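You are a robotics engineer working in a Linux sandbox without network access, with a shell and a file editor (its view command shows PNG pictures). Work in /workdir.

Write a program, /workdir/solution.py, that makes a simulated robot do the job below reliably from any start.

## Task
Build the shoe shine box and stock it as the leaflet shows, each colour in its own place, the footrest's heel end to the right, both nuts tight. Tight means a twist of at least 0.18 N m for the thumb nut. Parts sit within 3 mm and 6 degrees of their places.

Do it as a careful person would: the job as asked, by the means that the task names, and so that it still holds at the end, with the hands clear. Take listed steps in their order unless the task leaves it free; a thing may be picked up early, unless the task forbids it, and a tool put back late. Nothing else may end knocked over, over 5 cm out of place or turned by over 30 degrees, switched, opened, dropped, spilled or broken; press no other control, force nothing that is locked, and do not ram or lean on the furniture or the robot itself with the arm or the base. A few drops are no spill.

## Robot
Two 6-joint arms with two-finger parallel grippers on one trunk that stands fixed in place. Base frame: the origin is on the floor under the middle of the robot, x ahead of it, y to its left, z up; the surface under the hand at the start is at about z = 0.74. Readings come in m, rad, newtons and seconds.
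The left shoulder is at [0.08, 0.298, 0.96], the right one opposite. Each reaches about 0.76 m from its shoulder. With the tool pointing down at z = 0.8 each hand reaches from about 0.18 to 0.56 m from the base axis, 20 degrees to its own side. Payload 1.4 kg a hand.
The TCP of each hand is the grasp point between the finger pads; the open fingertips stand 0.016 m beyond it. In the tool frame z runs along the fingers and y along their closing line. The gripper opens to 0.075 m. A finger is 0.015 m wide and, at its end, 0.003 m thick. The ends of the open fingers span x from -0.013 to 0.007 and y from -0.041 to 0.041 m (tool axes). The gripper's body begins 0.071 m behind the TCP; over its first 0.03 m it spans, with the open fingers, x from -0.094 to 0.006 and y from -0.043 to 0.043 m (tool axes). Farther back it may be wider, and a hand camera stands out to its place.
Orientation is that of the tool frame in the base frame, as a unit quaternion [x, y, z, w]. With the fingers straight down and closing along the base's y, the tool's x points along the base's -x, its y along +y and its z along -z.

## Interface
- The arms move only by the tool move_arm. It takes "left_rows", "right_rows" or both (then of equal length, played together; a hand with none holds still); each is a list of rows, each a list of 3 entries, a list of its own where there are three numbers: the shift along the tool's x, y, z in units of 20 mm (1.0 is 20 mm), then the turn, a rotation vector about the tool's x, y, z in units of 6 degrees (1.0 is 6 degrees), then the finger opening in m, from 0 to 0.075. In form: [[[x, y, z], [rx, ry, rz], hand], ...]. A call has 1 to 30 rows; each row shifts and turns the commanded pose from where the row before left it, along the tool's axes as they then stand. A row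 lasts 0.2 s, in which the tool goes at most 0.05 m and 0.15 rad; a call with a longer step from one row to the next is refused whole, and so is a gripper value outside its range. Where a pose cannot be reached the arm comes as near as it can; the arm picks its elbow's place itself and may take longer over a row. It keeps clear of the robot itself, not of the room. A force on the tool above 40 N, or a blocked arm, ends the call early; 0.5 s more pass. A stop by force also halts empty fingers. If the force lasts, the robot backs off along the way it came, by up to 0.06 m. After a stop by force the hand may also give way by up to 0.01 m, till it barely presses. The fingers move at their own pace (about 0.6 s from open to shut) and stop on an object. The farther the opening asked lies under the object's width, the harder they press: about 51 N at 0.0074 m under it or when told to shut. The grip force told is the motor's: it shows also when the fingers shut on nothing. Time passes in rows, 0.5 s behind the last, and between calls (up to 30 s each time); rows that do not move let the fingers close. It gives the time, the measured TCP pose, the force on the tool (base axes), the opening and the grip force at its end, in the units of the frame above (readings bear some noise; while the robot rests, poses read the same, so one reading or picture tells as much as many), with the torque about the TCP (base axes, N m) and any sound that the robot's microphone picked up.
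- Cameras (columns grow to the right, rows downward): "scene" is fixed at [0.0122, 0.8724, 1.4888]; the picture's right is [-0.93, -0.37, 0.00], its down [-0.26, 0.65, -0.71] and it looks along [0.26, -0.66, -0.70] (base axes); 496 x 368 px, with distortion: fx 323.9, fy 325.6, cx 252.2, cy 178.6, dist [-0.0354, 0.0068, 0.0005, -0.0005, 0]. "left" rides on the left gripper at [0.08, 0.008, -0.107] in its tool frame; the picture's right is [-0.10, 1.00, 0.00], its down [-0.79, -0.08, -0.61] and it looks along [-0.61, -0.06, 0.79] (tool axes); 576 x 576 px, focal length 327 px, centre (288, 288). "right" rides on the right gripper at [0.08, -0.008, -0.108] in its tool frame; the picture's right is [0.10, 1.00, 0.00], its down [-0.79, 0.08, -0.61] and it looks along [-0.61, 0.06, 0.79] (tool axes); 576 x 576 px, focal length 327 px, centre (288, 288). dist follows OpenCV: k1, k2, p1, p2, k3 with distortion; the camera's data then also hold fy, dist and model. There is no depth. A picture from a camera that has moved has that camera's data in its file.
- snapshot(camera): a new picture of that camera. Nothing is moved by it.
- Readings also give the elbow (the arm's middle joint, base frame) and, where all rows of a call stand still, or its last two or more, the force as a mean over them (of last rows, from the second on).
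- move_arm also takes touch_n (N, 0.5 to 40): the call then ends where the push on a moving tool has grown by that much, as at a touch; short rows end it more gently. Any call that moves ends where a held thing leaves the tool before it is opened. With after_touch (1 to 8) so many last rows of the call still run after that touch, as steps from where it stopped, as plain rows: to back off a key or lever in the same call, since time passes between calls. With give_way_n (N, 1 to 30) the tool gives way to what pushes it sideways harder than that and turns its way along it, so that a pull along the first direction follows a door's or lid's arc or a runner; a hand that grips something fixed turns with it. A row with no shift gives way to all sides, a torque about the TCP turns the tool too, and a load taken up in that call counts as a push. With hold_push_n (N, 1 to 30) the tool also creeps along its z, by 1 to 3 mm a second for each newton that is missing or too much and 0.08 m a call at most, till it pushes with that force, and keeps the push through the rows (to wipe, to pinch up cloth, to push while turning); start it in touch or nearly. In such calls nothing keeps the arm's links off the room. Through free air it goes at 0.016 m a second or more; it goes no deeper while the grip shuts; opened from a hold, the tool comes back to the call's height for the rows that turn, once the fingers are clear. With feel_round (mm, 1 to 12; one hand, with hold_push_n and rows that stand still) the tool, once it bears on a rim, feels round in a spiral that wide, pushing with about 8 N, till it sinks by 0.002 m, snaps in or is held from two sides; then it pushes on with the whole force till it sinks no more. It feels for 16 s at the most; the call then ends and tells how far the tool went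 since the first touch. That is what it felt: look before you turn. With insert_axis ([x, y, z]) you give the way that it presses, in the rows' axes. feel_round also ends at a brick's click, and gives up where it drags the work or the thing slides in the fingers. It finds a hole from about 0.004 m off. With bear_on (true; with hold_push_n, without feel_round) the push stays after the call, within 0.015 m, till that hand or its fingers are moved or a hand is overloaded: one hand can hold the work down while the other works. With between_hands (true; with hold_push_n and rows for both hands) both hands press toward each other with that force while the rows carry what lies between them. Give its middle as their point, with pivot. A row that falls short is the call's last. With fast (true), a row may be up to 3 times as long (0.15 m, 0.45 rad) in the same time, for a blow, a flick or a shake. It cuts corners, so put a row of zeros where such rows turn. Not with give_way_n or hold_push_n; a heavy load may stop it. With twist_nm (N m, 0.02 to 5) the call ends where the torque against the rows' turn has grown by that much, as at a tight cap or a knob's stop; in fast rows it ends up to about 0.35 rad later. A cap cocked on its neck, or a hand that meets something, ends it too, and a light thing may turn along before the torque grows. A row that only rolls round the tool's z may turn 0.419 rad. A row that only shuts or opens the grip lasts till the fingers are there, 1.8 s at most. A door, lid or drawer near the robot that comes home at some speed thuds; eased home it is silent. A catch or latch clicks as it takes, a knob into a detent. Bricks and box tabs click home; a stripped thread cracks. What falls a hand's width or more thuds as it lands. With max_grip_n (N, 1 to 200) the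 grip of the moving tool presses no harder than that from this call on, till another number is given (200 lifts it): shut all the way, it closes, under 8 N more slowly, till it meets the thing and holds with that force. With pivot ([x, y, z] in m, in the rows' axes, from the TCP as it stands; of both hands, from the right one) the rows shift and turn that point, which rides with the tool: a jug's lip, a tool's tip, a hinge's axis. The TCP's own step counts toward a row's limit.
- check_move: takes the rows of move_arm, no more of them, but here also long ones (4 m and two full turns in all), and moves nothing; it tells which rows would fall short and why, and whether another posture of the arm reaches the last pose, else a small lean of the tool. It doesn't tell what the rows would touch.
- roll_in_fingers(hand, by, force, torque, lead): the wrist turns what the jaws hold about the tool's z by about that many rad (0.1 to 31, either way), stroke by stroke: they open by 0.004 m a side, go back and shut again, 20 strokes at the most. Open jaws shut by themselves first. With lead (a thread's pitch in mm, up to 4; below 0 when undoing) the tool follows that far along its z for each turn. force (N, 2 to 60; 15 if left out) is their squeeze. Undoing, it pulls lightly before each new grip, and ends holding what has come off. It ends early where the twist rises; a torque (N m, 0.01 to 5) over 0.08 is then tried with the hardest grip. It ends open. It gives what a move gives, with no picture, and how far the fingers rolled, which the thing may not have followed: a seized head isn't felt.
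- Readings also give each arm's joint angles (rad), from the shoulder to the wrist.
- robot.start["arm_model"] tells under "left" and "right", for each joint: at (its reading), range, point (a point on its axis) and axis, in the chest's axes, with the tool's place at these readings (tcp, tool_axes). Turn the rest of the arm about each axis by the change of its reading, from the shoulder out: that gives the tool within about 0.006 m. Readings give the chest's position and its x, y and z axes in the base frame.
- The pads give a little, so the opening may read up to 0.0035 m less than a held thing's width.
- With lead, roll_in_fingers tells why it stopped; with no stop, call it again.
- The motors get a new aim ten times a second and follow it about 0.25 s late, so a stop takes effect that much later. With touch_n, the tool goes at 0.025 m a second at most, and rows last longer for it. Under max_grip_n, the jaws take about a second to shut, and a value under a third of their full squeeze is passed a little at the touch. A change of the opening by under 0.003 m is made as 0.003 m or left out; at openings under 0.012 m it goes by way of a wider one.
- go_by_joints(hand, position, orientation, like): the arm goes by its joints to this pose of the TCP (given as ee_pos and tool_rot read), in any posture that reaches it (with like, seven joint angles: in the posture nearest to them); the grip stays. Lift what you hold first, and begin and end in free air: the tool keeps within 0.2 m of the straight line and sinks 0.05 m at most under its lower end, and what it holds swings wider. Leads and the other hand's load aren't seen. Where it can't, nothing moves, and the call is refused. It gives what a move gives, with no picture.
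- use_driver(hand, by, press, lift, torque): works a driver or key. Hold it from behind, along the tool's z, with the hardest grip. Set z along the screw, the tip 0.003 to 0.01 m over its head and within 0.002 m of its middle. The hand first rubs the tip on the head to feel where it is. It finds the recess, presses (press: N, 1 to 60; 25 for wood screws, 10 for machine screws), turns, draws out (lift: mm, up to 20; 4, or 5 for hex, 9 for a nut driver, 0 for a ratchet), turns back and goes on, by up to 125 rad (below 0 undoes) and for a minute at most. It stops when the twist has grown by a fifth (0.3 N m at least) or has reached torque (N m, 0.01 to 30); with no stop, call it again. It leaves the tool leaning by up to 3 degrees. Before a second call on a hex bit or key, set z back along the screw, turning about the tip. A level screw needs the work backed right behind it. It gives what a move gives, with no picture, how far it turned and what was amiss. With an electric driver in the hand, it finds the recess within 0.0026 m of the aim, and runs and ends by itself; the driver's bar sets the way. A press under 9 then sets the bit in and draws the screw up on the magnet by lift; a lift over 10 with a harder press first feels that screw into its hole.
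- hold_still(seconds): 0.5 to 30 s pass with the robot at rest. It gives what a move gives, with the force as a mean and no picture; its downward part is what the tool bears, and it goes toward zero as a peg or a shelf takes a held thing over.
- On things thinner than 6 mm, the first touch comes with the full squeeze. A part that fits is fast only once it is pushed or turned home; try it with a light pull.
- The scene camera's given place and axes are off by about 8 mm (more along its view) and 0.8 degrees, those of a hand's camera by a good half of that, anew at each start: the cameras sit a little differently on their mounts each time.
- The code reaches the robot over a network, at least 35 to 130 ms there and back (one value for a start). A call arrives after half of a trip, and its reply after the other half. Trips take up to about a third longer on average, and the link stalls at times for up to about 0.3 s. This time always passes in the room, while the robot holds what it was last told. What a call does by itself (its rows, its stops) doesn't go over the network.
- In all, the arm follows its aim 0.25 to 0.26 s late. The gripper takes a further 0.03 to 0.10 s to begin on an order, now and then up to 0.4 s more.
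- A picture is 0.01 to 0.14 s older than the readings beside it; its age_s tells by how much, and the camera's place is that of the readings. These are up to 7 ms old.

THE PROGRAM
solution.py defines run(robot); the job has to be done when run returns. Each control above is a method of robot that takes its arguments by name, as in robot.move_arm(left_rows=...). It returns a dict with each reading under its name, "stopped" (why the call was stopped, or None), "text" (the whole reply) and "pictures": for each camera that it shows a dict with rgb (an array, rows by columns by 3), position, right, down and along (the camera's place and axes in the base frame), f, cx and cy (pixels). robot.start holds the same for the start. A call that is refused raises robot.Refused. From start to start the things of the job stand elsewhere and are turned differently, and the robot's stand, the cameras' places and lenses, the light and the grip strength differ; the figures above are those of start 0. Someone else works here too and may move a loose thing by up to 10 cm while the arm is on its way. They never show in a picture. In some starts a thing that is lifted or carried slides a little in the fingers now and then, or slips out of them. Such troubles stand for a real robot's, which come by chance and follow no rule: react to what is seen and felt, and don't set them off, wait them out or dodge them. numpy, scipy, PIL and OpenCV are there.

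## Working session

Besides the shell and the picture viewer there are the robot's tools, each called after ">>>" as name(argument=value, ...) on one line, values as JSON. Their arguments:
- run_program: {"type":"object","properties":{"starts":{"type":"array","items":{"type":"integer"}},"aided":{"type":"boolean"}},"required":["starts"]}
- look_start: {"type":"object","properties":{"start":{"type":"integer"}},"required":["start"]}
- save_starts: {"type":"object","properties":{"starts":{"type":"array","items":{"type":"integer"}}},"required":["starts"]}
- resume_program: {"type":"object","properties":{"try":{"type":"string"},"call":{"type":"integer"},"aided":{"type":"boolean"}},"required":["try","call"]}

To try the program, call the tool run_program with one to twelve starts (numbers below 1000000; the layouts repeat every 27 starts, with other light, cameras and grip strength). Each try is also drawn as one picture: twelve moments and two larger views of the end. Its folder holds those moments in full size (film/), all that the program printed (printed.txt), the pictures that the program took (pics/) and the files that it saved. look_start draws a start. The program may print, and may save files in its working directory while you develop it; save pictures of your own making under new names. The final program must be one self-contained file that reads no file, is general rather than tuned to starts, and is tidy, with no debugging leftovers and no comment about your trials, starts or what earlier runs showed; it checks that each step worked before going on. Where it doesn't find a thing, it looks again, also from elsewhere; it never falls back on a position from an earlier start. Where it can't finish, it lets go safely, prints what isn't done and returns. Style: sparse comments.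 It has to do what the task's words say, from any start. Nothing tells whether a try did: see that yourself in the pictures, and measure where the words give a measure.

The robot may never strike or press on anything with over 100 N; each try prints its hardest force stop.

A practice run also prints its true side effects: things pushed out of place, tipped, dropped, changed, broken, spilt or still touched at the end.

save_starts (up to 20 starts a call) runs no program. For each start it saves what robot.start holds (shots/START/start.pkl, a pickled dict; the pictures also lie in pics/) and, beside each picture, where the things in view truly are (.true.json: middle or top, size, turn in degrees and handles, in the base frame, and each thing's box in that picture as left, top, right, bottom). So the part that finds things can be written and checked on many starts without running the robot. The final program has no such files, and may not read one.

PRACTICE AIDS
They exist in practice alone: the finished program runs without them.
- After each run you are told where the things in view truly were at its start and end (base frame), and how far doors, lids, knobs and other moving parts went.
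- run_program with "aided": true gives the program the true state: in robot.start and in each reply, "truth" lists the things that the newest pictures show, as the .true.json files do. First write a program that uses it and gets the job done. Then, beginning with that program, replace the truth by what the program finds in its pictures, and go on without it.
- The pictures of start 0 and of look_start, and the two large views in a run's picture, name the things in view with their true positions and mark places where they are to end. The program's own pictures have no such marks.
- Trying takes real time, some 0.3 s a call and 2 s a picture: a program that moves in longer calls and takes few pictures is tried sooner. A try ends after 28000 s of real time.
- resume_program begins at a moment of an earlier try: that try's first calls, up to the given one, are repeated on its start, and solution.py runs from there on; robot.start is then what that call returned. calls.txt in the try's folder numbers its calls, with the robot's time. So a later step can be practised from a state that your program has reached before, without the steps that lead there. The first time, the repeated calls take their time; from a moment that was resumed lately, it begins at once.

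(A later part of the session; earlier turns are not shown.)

View /workdir/runs/040_start168/film.png

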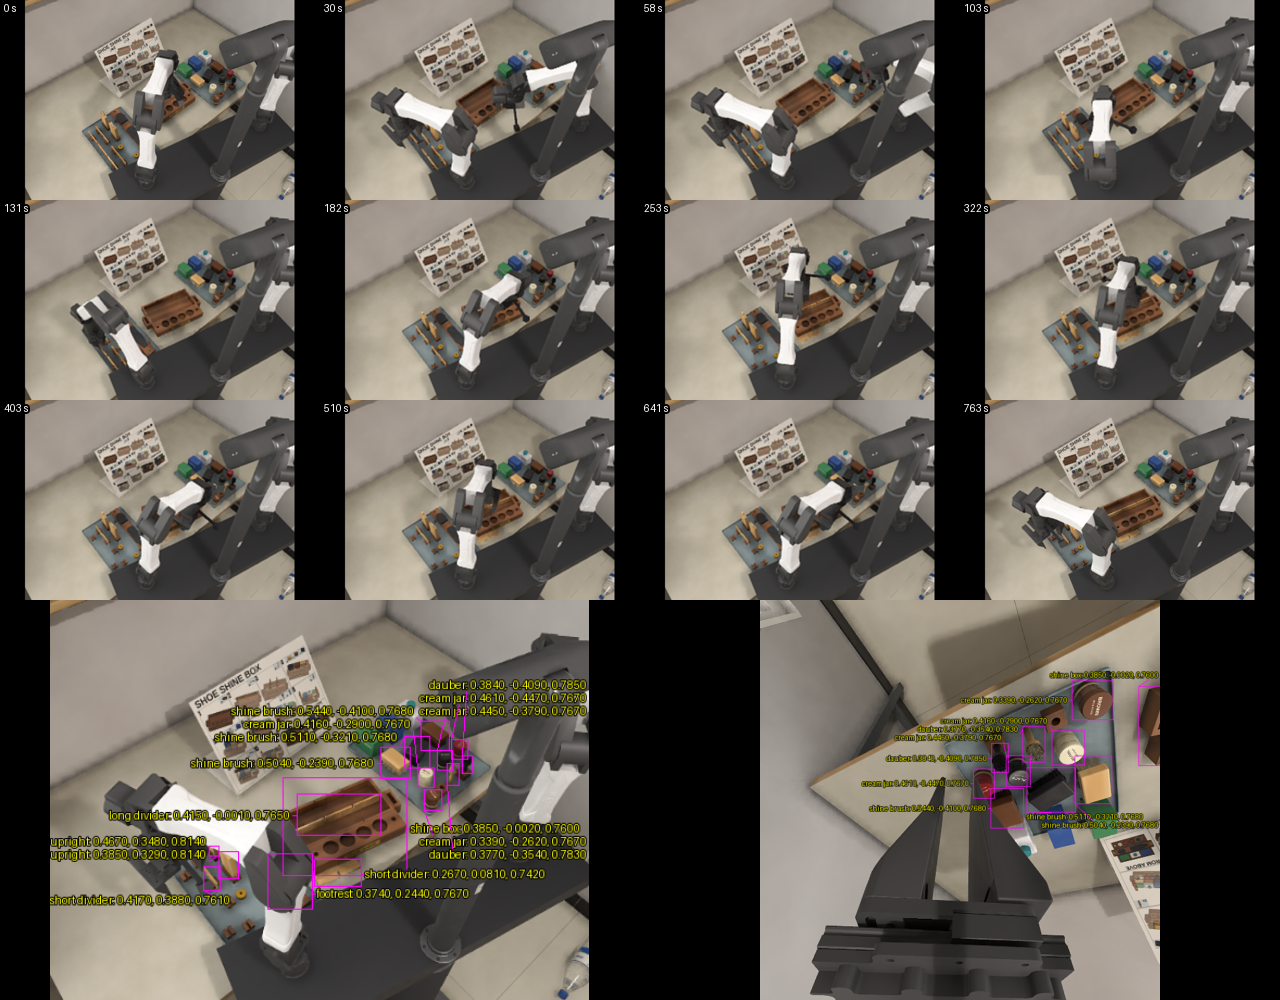

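```bash
cd /workdir; wc -l src/*.py; cat src/g_plan.py
```

```text
   266 src/a_geom.py
   240 src/b_parts.py
   174 src/c_arm.py
   363 src/d_vision.py
   145 src/e_motion.py
   474 src/f_world.py
   467 src/g_plan.py
   343 src/h_job.py
   369 src/i_job.py
    11 src/z_run.py
  2852 total


# ---------------------------------------------------------------- planning

PICK_GAP, FREE_GAP, BRINK = 0.012, 0.006, -0.232
Leg = namedtuple('Leg', 'merit arm grasp width skew twin spot taker', defaults=(None, None, (0, 0), np.eye(4), None, None))

# By how many degrees of lean and yaw the jaws may miss being square; shutting them squares the part.
SQUARE, SLIGHT, WIDE = ((0, 0),), ((0, 0), (-5, 0), (5, 0), (0, -5), (0, 5)), tuple(itertools.product((0, -12, 12), (0, -18, 18)))


class Trouble(Exception):
    """A step failed, and may be tried again."""


class Lost(Exception):
    """The job cannot go on."""


def least_gap(points, radii, bodies, cap=0.03):
    """For each row of balls, its distance from the table and the (shape, pose) bodies, up to the cap."""
    gaps = np.minimum(points[..., 2] - TABLE - radii, cap)
    radii = np.broadcast_to(radii, gaps.shape)
    lo, hi = points.min((0, 1)) - cap - radii.max(), points.max((0, 1)) + cap + radii.max()
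    for shape, pose in bodies:
        middle, half = apply(pose, shape.middle), (shape.hi - shape.lo) / 2
        if np.all(np.abs(middle - (lo + hi) / 2) < (hi - lo) / 2 + np.abs(pose[:3, :3]) @ half):
            local = (points - middle) @ pose[:3, :3]
            out = np.maximum(np.abs(local) - half, 0)
            outer = np.sqrt((out * out).sum(-1))
            near = outer - radii < gaps
            if near.any():
                d = shape.distance(local[near] + shape.middle)
                gaps[near] = np.minimum(gaps[near], np.where(d > 0, np.maximum(d, outer[near]), d) - radii[near])
    return gaps.min(1)


def skewed(tools, lean, yaw):
    if not lean and not yaw:
        return tools
    pads, tools = tools[..., :3, 3] + PAD * tools[..., :3, 2], np.array(tools)
    heading = about(2, np.arctan2(tools[..., 1, 1], tools[..., 0, 1]))
    tools[..., :3, :3] = about(2, yaw * DEG) @ heading @ about(1, lean * DEG) @ np.swapaxes(heading, -1, -2) @ tools[..., :3, :3]
    tools[..., :3, 3] = pads - PAD * tools[..., :3, 2]
    return tools


def opening_for(width, gap, skew):
    return min(width + gap + 0.0007 * math.hypot(*skew), OPEN)


@cache
def lookout_grid():
    """Joint angles from which a hand's camera overlooks the table."""
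    poses = np.array([frame(R=turn(EZ * swing * DEG)) @ tool_down(out, 0, z, yaw, pitch)
                      for swing in range(-65, 61, 12) for out in (0.17, 0.23, 0.29, 0.35, 0.41, 0.47) for z in (0.0, 0.07)
                      for yaw in range(-100, 101, 25) for pitch in (0, 12, 24, 36)])
    angles, room = solve_chain(poses)
    return angles[room > 0.1]


@cache
def make_zone(radius_mm, height_mm):
    s = Shape(None)
    s.rod(0, 0, 0, height_mm, radius_mm, ends=(0, 0), weight=0)
    return s.done()


@cache
def make_unseen():
    """Where things may stand before they have been found."""
    s = Shape(None)
    s.block(100, 1000, -900, 900, 740, 895, edges=False)
    s.block(640, 1000, -500, 500, 740, 1010, edges=False)
    s.solid([(x, y, z) for x, y in ((-200, -720), (1000, -390), (1000, -1200), (-200, -1200)) for z in (740, 1700)])
    return s.done()


@cache
def make_fence():
    """What lies beyond the right end of the table, in the aisle's frame."""
    s = Shape(None)
    s.block(-1000, 1000, -1400, -750, 0, 1000, edges=False)
    return s.done()


class Planner(World):
    surveyed, daring, rng = False, False, np.random.default_rng(0)

    def solids(self, *but):
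        fence = [(make_fence(), self.aisle)] if self.surveyed else []
        return [(t.shape, t.pose) for t in self.known(*but)] + [(make_trunk(12), np.eye(4))] + fence

    def obstacles(self, arm, *but):
        unseen, other = [] if self.surveyed else [(make_unseen(), np.eye(4))], self.other(arm)
        # The robot keeps its arms apart by its readings.
        return self.solids(arm.held, *but) + unseen + other.bodies(radius_mm=54) + limbs(other.foot, other.q, 56)[:2]

    def clearance(self, arm, angles, bodies, gap=None):
        """How far the arm, with what it holds, keeps from the bodies at each row of joint angles."""
        T, joints, axes = chain(angles)
        balls = hand_balls(round((arm.gap if gap is None else gap) / MM))
        if arm.held:
            skin = apply(arm.held.local, arm.held.shape.skin[:160])
            balls = np.vstack([balls, np.c_[skin, np.full(len(skin), 2 * MM)]])
        links = [joints[:, 2] + k * (joints[:, 3] - joints[:, 2]) for k in np.linspace(0, 1, 6)] + [joints[:, 4] + MOTOR * axes[:, 4]]
        points = np.concatenate([carried(T, balls[:, :3]), np.stack(links, 1)], 1)
        return least_gap(carried(arm.stand(angles), points), np.r_[balls[:, 3], [0.045] * len(links)], bodies)

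    def lifted(self, arm, angles, height):
        """Joint angles that hold the hand higher, tipped outward where it must be."""
        T, axis = raised(arm.tool_at(angles), height), chain(angles)[2][1]
        options, room = arm.solve(np.array([nudged(T, np.r_[0, 0, 0, -axis * tip * DEG]) for tip in range(0, 50, 4)]))
        return np.clip(options[np.argmax(np.minimum(room, 0.04))], *arm.limits(0.02))

    def route(self, arm, goal, wary=(), margin=0.022):
        """Corners of a free way to the goal's joint angles."""
        start, bodies, rng = arm.angles, self.obstacles(arm) + list(wary), np.random.default_rng(0)
        ends = self.clearance(arm, np.array([start, goal]), bodies)

        def shortfall(vias):
            path = between([start] + vias + [goal])
            way = np.r_[0, np.cumsum(np.linalg.norm(np.diff(chain(path)[0][:, :3, 3], axis=0), axis=1))]
            need = np.minimum(margin, np.minimum(ends[0] + 0.15 * way, ends[1] + 0.15 * (way[-1] - way)) - 0.002)
            return (need - self.clearance(arm, path, bodies)).max()

        def candidates():
            yield []
            lifts = sorted(itertools.product((0, 0.025, 0.05, 0.09, 0.14), repeat=2), key=sum)[1:]
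            for a, b in lifts:
                yield [self.lifted(arm, angles, h) for angles, h in ((start, a), (goal, b)) if h]
            for _ in range(120):
                a, b = (self.lifted(arm, angles, rng.uniform(0, 0.15)) for angles in (start, goal))
                middle = np.clip((a + b) / 2 + rng.normal(size=6) * (0.3, 0.25, 0.2, 0.15, 0.1, 0.4), *arm.limits(0.05))
                yield [a, self.lifted(arm, middle, rng.uniform(0, 0.08)), b]

        best = margin - 0.007, None
        for vias in candidates():
            best = min(best, (shortfall(vias), vias), key=lambda b: b[0])
            if best[0] <= 0:
                break
        if best[1] is None and wary:
            return self.route(arm, goal)
        if best[1] is None:
            raise Trouble(f'no free way for the {arm.name} arm')
        return np.array(best[1] + [goal])

    def lookout(self, arm, points, views, near, face=None):
        """Joint angles from which the points, or their face, are best seen in a way that the views do not yet show."""
        angles = lookout_grid()
        tools = arm.tool_at(angles)
        cameras = tools @ arm.lens
        rays = points - cameras[:, None, :3, 3]
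        x, far = rays @ cameras[:, :3, :3], np.linalg.norm(rays, axis=2)
        u, v = (x[..., k] / np.maximum(x[..., 2], 0.01) for k in (0, 1))
        worth = ((np.abs(u) < 0.8) & (v > -0.8) & (v < np.where(np.abs(u) < 0.17 * (not arm.held), 0.25, -0.17))) / np.maximum(far, near) ** 1.5
        if face is not None:
            worth *= (rays @ face / far) ** 2
        for view in views:
            angle = np.arccos(np.clip((rays * unit(points - view.eye)).sum(2) / far, -1, 1))
            worth *= 1 - view.sees(points, view.robot(), 15) * np.clip(0.95 - angle, 0.3, 1)
            worth[np.linalg.norm(cameras[:, :3, 3] - view.eye, axis=1) < 0.05] *= 0.3
        merit = worth.mean(1) * (1 - 0.04 * np.abs(angles - arm.angles).sum(1))
        merit[(tools[:, 0, 3] > 0.5) | (tools[:, 1, 3] * arm.side < 0.0)] = 0
        order = np.argsort(-merit)[:240]
        free = np.minimum(self.clearance(arm, angles[order], self.obstacles(arm), OPEN), 0.025)
        order = order[free >= free.max()][:30]

        def unhidden(k):
            hidden = [shape.hides(apply(inv(T), cameras[k, :3, 3]), apply(inv(T), points), 0) for shape, T in self.other(arm).bodies()]
            return merit[k] * (1 - np.any(hidden, 0).mean())

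        return angles[max(order, key=unhidden)]

    def hand_fit(self, arm, part, grips, pose, gap, skews=SQUARE, gone=()):
        """For each of the grips, how well it suits the part at this pose (below zero: not at all), and with which skew and twin."""
        square = pose @ part.twins[:, None] @ grips.grasps
        tools = np.array([skewed(square, *skew) for skew in skews])
        room = np.minimum(arm.solve(tools)[1], arm.solve(raised(tools, 0.03))[1] + 0.03)
        least_room, least_free = (0.02, -0.0015) if part.holder or self.daring else (0.05, 0.0009)
        merit = np.where((room > least_room) & (np.abs(square[..., 2, 1]) < 0.7), 0.3 + np.minimum(room, 0.3), -1.0)
        bodies = self.solids(part, *gone) + [(part.shape, pose)] * (len(grips.widths) > 1)
        for k, (lean, yaw) in enumerate(skews):
            for width in np.unique(grips.widths):
                balls = hand_balls(round(opening_for(width, gap, (lean, yaw)) / MM))
                for height, worth in ((0, 70), (0.01, 20), (0.035, 20)):
                    ok = (merit[k] > 0) & (grips.widths == width)
                    if ok.any():
                        free = least_gap(carried(raised(tools[k][ok], height), balls[:, :3]), balls[:, 3] * 1.06, bodies, 0.006)
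                        merit[k][ok] = np.where(free > least_free, merit[k][ok] + free * worth, -1)
            merit[k] *= 1 - 0.012 * math.hypot(lean, yaw) - 0.001 * (lean ** 2 + yaw ** 2)
        for miss in part.misses:
            merit[np.linalg.norm(tools[..., :3, 3] - miss, axis=-1) < 0.012] *= 0.6
        merit = merit.reshape(-1, len(grips.widths))
        return (merit.max(0), *np.divmod(merit.argmax(0), part.folds))

    def free_spots(self, part):
        """Poses in which the part can stand clear of everything else."""
        gaps, skin = self.floor_plan(part), part.shape.skin
        yaws = np.arange(0, 2 * math.pi / part.folds - 0.01, math.pi / 6)
        poses = np.array([flat(x, y, 0, yaw) for x in np.arange(0.24, 0.64, 0.02) for y in np.arange(-0.5, 0.51, 0.02) for yaw in yaws])
        poses = poses[gaps(carried(poses, skin[:60])).min(1) > 0.014]
        poses[:, 2, 3] = [self.ground(xy) for xy in poses[:, :2, 3]]
        return poses

    def choices(self, part):
        """The grips and skews with which the part may be taken as it lies."""
        if part.holder:
            return Grips(inv(part.local)[None], np.array([part.holder.gap]), np.zeros(1)), SQUARE
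        skews = SQUARE if part.folds == ROUND and part.upright else WIDE if self.daring else SLIGHT
        return part.usual if part.upright and not self.daring else part.spare, skews

    def ease(self, part, pose, gone=()):
        """How well a hand can take the part at this pose; below zero: not at all."""
        grips, skews = self.choices(part)
        return max(self.hand_fit(arm, part, grips, pose, PICK_GAP, skews, gone)[0].max() for arm in self.arms)

    def blocker(self, part, end):
        """A part that has to be set aside before a hand can take or push this one, or put it at the end."""
        others = [p for p in self.known(part) if p in self.parts and (p.seat is None or p.kind in STOCK)]
        movable = cache(lambda p: p.seat is None or self.ease(p, p.pose) > 0)

        def fewest(pose, works):
            middle = apply(pose, part.shape.middle)
            near = sorted(others, key=lambda p: np.linalg.norm(apply(p.pose, p.shape.skin) - middle - 0.03 * EZ, axis=1).min())[:4]
            return next((gone for n in range(3) for gone in itertools.combinations(near, n) if all(map(movable, gone)) and works(gone)), None)

        gone = fewest(part.pose, lambda gone: self.ease(part, part.pose, gone) > 0)
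        if gone is None:
            gone = fewest(part.pose, lambda gone: self.plan_push(part, gone))
        gone = gone or fewest(end, lambda gone: any(self.hand_fit(arm, part, part.usual, end, FREE_GAP, SQUARE, gone)[0].max() > 0 for arm in self.arms))
        return gone[0] if gone else None

    def swings(self, part):
        """Ways to swing a block by a square push near the end of a side: its poses, the spots pushed and the way they face."""
        centre, half = apply(part.pose, part.shape.middle), (part.shape.hi - part.shape.lo) / 2
        sides = (part.pose[:3, :3] * half).T[np.argsort(np.abs(part.pose[2, :3]))[:2]] * (1, 1, 0)
        for (a, b), i, j in itertools.product((sides, sides[::-1]), (1, -1), (1, -1)):
            face, lever = i * a, j * (b - 0.01 * unit(b))
            pivot = frame(centre - lever * (a @ a + b @ b) / (lever @ lever))
            step = np.sign(cross(face, lever)[2]) * 0.01 / norm(centre + lever - pivot[:3, 3])
            moves = np.array([pivot @ flat(0, 0, 0, k * step) @ inv(pivot) for k in range(-1, 14)])
            for n in (4, 5, 7, 9, 11, 13, 15):
                yield moves[:n] @ part.pose, carried(moves[:n], (centre + face + lever)[None])[:, 0], moves[:n, :3, :3] @ unit(face)

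    def pusher(self, arm, part, bodies, poses, spots, faces):
        """Poses of the shut tool that keep its tip on the spots or hooked over the edge above them, and their merit."""
        balls, heights = hand_balls(0), apply(part.pose, part.shape.skin)[:, 2]
        tips, rest, floor, top = balls[balls[:, 2] > -0.002], balls[:, 2] < -0.008, heights.min(), heights.max()
        heading = math.atan2(*(spots[0] - arm.foot[:3, 3])[1::-1]) / DEG
        ups = (0.018, 0.026, 0.034, 0.042) + (top - floor - 0.0065, top - floor - 0.01) * (part.kind == 'carton')
        options = np.array(list(itertools.product(ups, range(-40, 41, 10), (0, 20, 35, 45, 55, 62, 68, 75), (0, -45, 45, -80, 80))))
        tools = np.array([[tool_down(0, 0, 0, heading + yaw, tilt) @ flat(0, 0, 0, roll * DEG)] * len(spots) for _, yaw, tilt, roll in options])
        tools[..., 2, 3] += floor + options[:, :1] - (tools[..., 2, :3] @ tips[:, :3].T - tips[:, 3]).min(2)
        hooked, points = floor + options[:, 0] > top - 0.011, carried(tools[:, 0], tips[:, :3])
        proud = np.where(points[..., 2:] - 0.8 * tips[:, 3:] < top, points @ -faces.T + tips[:, 3:], -1)
        touching = np.take_along_axis(points, proud.argmax(1)[..., None], 1)
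        tools[..., :2, 3] += (spots + tips[proud.argmax(1), 3:] * faces - touching)[..., :2]
        tools[hooked, 0] = (tools[hooked, 0] + 3 * tools[hooked, 1]) / 4
        room = np.minimum(arm.solve(tools)[1].min(1), arm.solve(raised(tools[:, 0], 0.03))[1] + 0.03)
        tipping = np.where(hooked, 1.8 - 80 * (top - floor - options[:, 0]), options[:, 0] / ((spots[1] - apply(part.pose, part.shape.middle)) @ faces[1]))
        free = np.where((room > 0.04) & (tipping < 1.6) & (~hooked | ((tools[:, 0, :3, 2] @ faces.T).min(1) > 0.2)), 0.004, -1)
        for k in range(0, len(spots), 2):
            if (ok := free > 0).any():
                points = carried(tools[ok, k], balls[:, :3])
                free[ok] = np.min([free[ok], least_gap(points, balls[:, 3], bodies, 0.008) - 0.004,
                                   least_gap(points[:, rest], balls[rest, 3], [(part.shape, poses[k])], 0.004) + 0.0005], 0)
        merit = np.where(free > 0, 1 + np.minimum(room, 0.25) + 60 * free - 0.5 * tipping - 0.001 * np.abs(options[:, 3]), -1)
        return merit.max(), tools[merit.argmax()]

    def stretch(self, pose):
        """How much too far out a wrist has to go to take a block lengthwise."""
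        return max(min(norm((apply(pose, k * EX) - arm.foot[:3, 3])[:2]) for arm in self.arms for k in (0.17, -0.17)) - 0.53, 0)

    def farness(self, part, pose):
        return min(norm((apply(pose, part.shape.middle) - arm.foot[:3, 3])[:2]) for arm in self.arms)

    def plan_push(self, part, gone=()):
        """The arm, tool poses and part poses of a push that makes an awkward block easier to take; None if there is none."""
        def worth(pose):
            return max(self.ease(part, pose, gone), 0) - 15 * self.stretch(pose)

        if part.holder or part.kind not in LOOSE or (now := worth(part.pose)) > 0.55:
            return None
        gaps, bodies, far, options = self.floor_plan(part, *gone), self.solids(part, *gone), self.farness(part, part.pose), []
        for poses, spots, faces in self.swings(part):
            if self.farness(part, poses[-1]) > max(far, 0.745) or gaps(carried(poses[2:], part.shape.skin[:60])).min() <= 0.006:
                continue
            if (gain := worth(poses[-1]) - now) > 0.2:
                for arm in self.arms:
                    merit, tools = self.pusher(arm, part, bodies, poses, spots, faces)
                    options += [(2 * gain + merit - 0.01 * len(poses), arm, tools, poses[1:])] if merit > 0 else []
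        if far > 0.725 and not options:
            options = [draw for arm in self.arms if (draw := self.drawer(arm, part, bodies, gaps))]
        return max(options, key=lambda option: option[0])[1:] if options else None

    def drawer(self, arm, part, bodies, gaps):
        """The best push in which the tip bears on the top of a block too far off to get behind, and draws it closer."""
        centre, half = apply(part.pose, part.shape.middle), np.ptp(apply(part.pose, part.shape.skin)[:, 2]) / 2
        heading, balls, options = math.atan2(*(centre - arm.foot[:3, 3])[1::-1]), hand_balls(0), []
        hands = np.array([tool_down(0, 0, 0, heading / DEG + yaw, tilt) @ flat(0, 0, 0, roll * DEG)
                          for yaw in (-15, 0, 15) for tilt in (60, 66, 70, 73) for roll in (0, -70, 70, -90, 90)])
        tips = balls[balls[:, 2] > -0.002]
        points = carried(hands, tips[:, :3]) - tips[:, 3:] * EZ
        hands[:, :3, 3] = half * EZ - points[np.arange(len(hands)), points[..., 2].argmin(1)]

        def inside(points):
            return -part.shape.distance(apply(inv(part.pose), points))

        spots = centre + MM * np.array([(x, y, 0) for x in range(-30, 31, 3) for y in range(-30, 31, 3)])
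        for angle in range(-70, 71, 5):
            way = -about(2, heading + angle * DEG)[:, 0]
            moves = np.array([frame(0.011 * k * way) for k in (0, 0, 1, 2, 3, 3)])
            # The tip slips over the top, and must not come so near its edge that the block tips over.
            safe = np.minimum(inside(spots + 0.033 * way), inside(spots) - 0.009)
            if (ok := safe > 0.002).any() and gaps(carried(moves[2:] @ part.pose, part.shape.skin[:60])).min() > 0.006:
                tools = np.array([moves @ frame(spot) @ hands[:, None] for spot in spots[ok]])
                room = arm.solve(tools)[1].min(2)
                merit = (room > 0.03) * (math.cos(angle * DEG) + 15 * np.minimum(safe[ok, None], 0.009) + np.minimum(room, 0.15))
                options += [(merit[i, k], tools[i, k], moves[1:4] @ part.pose) for k, i in enumerate(merit.argmax(0)) if merit[i, k] > 0]
        for merit, tools, poses in sorted(options, key=lambda option: -option[0]):
            if self.clearance(arm, arm.solve(tools[1::3])[0], bodies, 0).min() > 0.015:
                return merit, arm, tools, poses, 2 + 2 * part.weight

    def roomy_spots(self, part):
        spots = self.free_spots(part)
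        out = np.min([np.linalg.norm(spots[:, :2, 3] - arm.foot[:2, 3], axis=1) for arm in self.arms], 0)
        cost = 0.5 * np.abs(out - 0.35) + 0.1 * np.linalg.norm(spots[:, :2, 3] - part.pose[:2, 3], axis=1) + self.rng.uniform(0, 0.02, len(spots))
        return spots[np.argsort(cost - np.minimum(self.floor_plan(part)(spots[:, :3, 3]), 0.11))[:20]]

    def lying_spots(self, part):
        """Roomy spots with the part on one of its sides."""
        rests = [frame(R=turn(axis * k * math.pi / 2)) @ frame(-part.shape.middle) for axis in (EX, EY) for k in (1, -1)]
        return [spot @ raised(rest, -apply(rest, part.shape.skin)[:, 2].min()) for spot in self.roomy_spots(part)[:10] for rest in rests]

    def plan(self, part, end, stops, direct=True):
        """The next leg of the part's way: to the end, to a spot where it is taken anew, or into the other hand."""
        holder, (grips, skews) = part.holder, self.choices(part)
        if holder:
            picks = {arm: (np.array([1.0 if arm is holder else -1.0]), [0], [0]) for arm in self.arms}
        else:
            picks = {arm: self.hand_fit(arm, part, grips, part.pose, PICK_GAP, skews) for arm in self.arms}
        ends = {arm: self.hand_fit(arm, part, part.usual, end, FREE_GAP)[0] - part.usual.costs for arm in self.arms}
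        able = [arm for arm in self.arms if picks[arm][0].max() > 0]

        def first_leg(pose, spot):
            legs = [Leg(-9, None)]
            for arm in able:
                (pick, skew, here), (place, _, there) = picks[arm], self.hand_fit(arm, part, grips, pose, FREE_GAP)
                merit = np.where(np.minimum(pick, place) > 0, pick + place - grips.costs, -9)
                k = merit.argmax()
                twin = part.twins[here[k]]
                legs.append(Leg(merit[k], arm, twin @ grips.grasps[k], grips.widths[k], skews[skew[k]], part.twins[there[k]] @ inv(twin), spot))
            return max(legs, key=lambda leg: leg.merit)

        def second_leg(spot):
            fits = [(self.hand_fit(arm, part, part.usual, spot, PICK_GAP)[0], ends[arm]) for arm in self.arms]
            return max(np.where((pick > 0) & (place + part.usual.costs > 0), pick + place, -9).max() for pick, place in fits)

        def reached(arm, poses, grasps):
            return (arm.solve(poses[:, None, None] @ part.twins[::part.folds // 6 or 1, None] @ grasps)[1] > 0.1).any(1)

        leg = first_leg(end, None) if direct else Leg(-9, None)
        best = leg.merit + 0.5, leg
        if leg.merit > (0 if holder else 1.1):
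            return leg
        spots = self.free_spots(part)
        first = second = np.full(len(spots), 9.0)
        for arm in able:
            ok = picks[arm][0] > 0
            first = np.minimum(first, np.where(reached(arm, spots, grips.grasps[ok]), grips.costs[ok], 9).min(1))
        for arm in self.arms:
            ok = ends[arm] + part.usual.costs > 0
            second = np.minimum(second, np.where(reached(arm, spots, part.usual.grasps[ok]), part.usual.costs[ok], 9).min(1, initial=9))
        crowd = np.maximum(0.06 - self.floor_plan(part)(spots[:, :3, 3]), 0)
        detour = sum(np.linalg.norm(spots[:, :2, 3] - T[:2, 3], axis=1) for T in (part.pose, end))
        order = np.argsort(0.5 * first + second + 6 * crowd + detour + self.rng.uniform(0, 0.25, len(spots)))
        lying = self.lying_spots(part) if holder and self.daring else []
        for k, spot in enumerate([*stops, *spots[order[:24]], *lying]):
            leg = first_leg(spot, spot)
            if leg.merit > -9:
                merit = min(leg.merit + 1.5, second_leg(spot)) + 0.3 * (leg.merit - 1.5) + 0.6 * (k < len(stops))
                best = max(best, (max(merit, -8), leg), key=lambda option: option[0])
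        if best[0] <= -8:
            legs = [self.handover(arm, part, grips, picks[arm], skews, ends[self.other(arm)]) for arm in able]
            best = max([best] + [(leg.merit, leg) for leg in legs], key=lambda option: option[0])
        return best[1]

    def handover(self, giver, part, grips, picks, skews, ends):
        """The best leg that holds the part out in the air for the other hand."""
        taker, (pick, skew, here), back = self.other(giver), picks, frame(-0.04 * EZ)
        angles = self.rng.uniform(*giver.limits(0.15), (150000, 6))
        tools = giver.tool_at(angles)
        ok = (np.abs(tools[:, :3, 3] - (0.38, 0, 0.97)) < (0.13, 0.16, 0.08)).all(1) & (tools[:, 2, 2] < 0.3)
        angles, tools, options = angles[ok][:1200], tools[ok][:1200], []
        gives, takes = (np.argsort(-merit - self.rng.uniform(0, 0.4, len(merit))) for merit in (pick - grips.costs, ends + 0.1 * -part.usual.costs))
        for k in [k for k in gives if pick[k] > 0][:14]:
            grasp, hand = part.twins[here[k]] @ grips.grasps[k], make_hand(round(grips.widths[k] / MM) + 8)
            for j, twin in itertools.product(takes[:16], part.twins[::part.folds // 8 or 1]):
                D, balls = inv(grasp) @ twin @ part.usual.grasps[j], hand_balls(round((part.usual.widths[j] + PICK_GAP) / MM))
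                points = carried(raised(np.array([D, D @ back, inv(back) @ D]), 2), balls[:, :3])
                free = least_gap(points, balls[:, 3], [(shape, flat(0, 0, 2)) for shape in (hand, make_stalk())], 0.015).min()
                if free > 0.003:
                    room = np.minimum(np.minimum(taker.solve(tools @ D)[1], taker.solve(tools @ D @ back)[1]), giver.solve(tools @ back)[1])
                    for i in np.argsort(-room)[:3]:
                        if room[i] > 0.1:
                            merit = pick[k] - grips.costs[k] + 0.5 * ends[j] + 60 * free + 2 * min(room[i], 0.3)
                            options.append((merit, k, grasp, i, D, part.usual.widths[j]))
        fixed = self.solids(part)
        for merit, k, grasp, i, D, width in sorted(options, key=lambda option: -option[0])[:150]:
            pose, theirs = tools[i] @ inv(grasp), taker.solve(np.array([tools[i] @ D, tools[i] @ D @ back]))[0]
            if min(self.clearance(giver, angles[i:i + 1], fixed)[0], self.clearance(taker, theirs, fixed).min(),
                   self.clearance(taker, theirs, giver.bodies(angles[i], 50)[2:]).min(),
                   least_gap(apply(pose, part.shape.skin)[None], np.zeros(1), fixed)[0]) > 0.025:
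                return Leg(merit, giver, grasp, grips.widths[k], skews[skew[k]], spot=pose, taker=Leg(merit, taker, grasp @ D, width))
        return Leg(-9, None)

    def box_berth(self):
        """The pose, facing the robot, in which both arms reach the box best."""
        gaps, rim = self.floor_plan(self.box, *self.parts, front=BRINK), self.box.shape.skin
        poses = self.aisle @ np.array([flat(x, y, 0, yaw * DEG) for x in np.arange(-0.12, 0.1, 0.005)
                                       for y in np.arange(-0.04, 0.041, 0.01) for yaw in range(-114, -65, 4)])
        poses = np.concatenate([poses, [self.box.pose]])
        free, askew = gaps(carried(poses, rim)).min(1), wrap(np.arctan2(poses[:, 1, 0], poses[:, 0, 0]) + math.pi / 2)
        cost = 60 * np.maximum(0.016 - free, 0) + 20 * (free < 0.007) + askew ** 2
        for arm in self.arms:
            own, far, front = np.moveaxis(carried(poses, np.array([(-0.153, 0, 0), (0.14, -0.03, 0), (0.12, -0.063, 0)]) * (arm.side, 1, 1)), 1, 0)
            own, far = (np.linalg.norm((p - arm.foot[:3, 3])[:, :2], axis=1) for p in (own, far))
            cost += 150 * np.maximum(own - 0.4, 0) ** 2 + 10 * np.maximum(far - 0.5, 0) ** 2 + 100 * np.maximum(0.32 - front[:, 0], 0) ** 2
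        cost[-1] -= 0.2
        return poses[cost.argmin()]

    def box_path(self, goal, gaps):
        """Poses through which the box slides to the goal, clear of other things."""
        rng, rim = np.random.default_rng(0), self.box.shape.skin[:200]
        a = np.r_[self.box.pose[:2, 3], yaw_of(self.box.pose)]
        b = np.r_[goal[:2, 3], a[2] + wrap(yaw_of(goal) - a[2])]
        best = -np.inf, None
        for trial in range(400):
            spot = apply(self.aisle, rng.normal(size=3) * (0.03, 0.02, 0))[:2]
            vias = [np.r_[spot, a[2] + k * (b[2] - a[2])] for k in np.sort(rng.choice([0, 0.1, 0.25, 0.75, 0.9, 1], trial % 3, False))]
            way = between(np.array([a] + vias + [b]) * (1, 1, 0.16), 0.008)
            poses = np.tile(flat(0, 0, TABLE), (len(way), 1, 1))
            poses[:, :2, 3], poses[:, :3, :3] = way[:, :2], about(2, way[:, 2] / 0.16)
            free = gaps(carried(poses, rim)).min(1)
            least = (free + np.maximum(0.015 - free[0] - 0.002 * np.arange(len(free)), 0)).min()
            merit = min(least, 0.016) + 0.1 * np.minimum(free, 0.03).mean() - 0.0001 * len(way)
            best = max(best, (merit, poses), key=lambda row: row[0])
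        return best[1]

    def box_grip(self, path):
        """The arm and grasp that take the box farthest along the path, and how far."""
        options, (grasps, widths, costs) = [], self.box.usual
        for arm in self.arms:
            fit = self.hand_fit(arm, self.box, self.box.usual, path[0], PICK_GAP)[0] - costs
            room = arm.solve(path[:, None] @ grasps)[1]
            lasts = np.cumprod(room > 0.08, axis=0).sum(0)
            options += [(lasts[k] / len(path) + 0.2 * fit[k], arm, k, lasts[k]) for k in np.flatnonzero((fit > 0) & (lasts > 1))]
        best = 0, None, None, 0
        for merit, arm, k, lasts in sorted(options, key=lambda o: -o[0])[:40]:
            if merit > best[0]:
                angles = arm.solve(path[:lasts] @ grasps[k])[0]
                free = np.cumprod(self.clearance(arm, angles, self.solids(self.box, *self.cargo), widths[k]) > 0.008).sum()
                best = max(best, (merit - (lasts - free) / len(path), arm, k, free), key=lambda o: o[0])
        if best[3] < 2:
            raise Trouble('the box cannot be reached')
        return best[1:]
```

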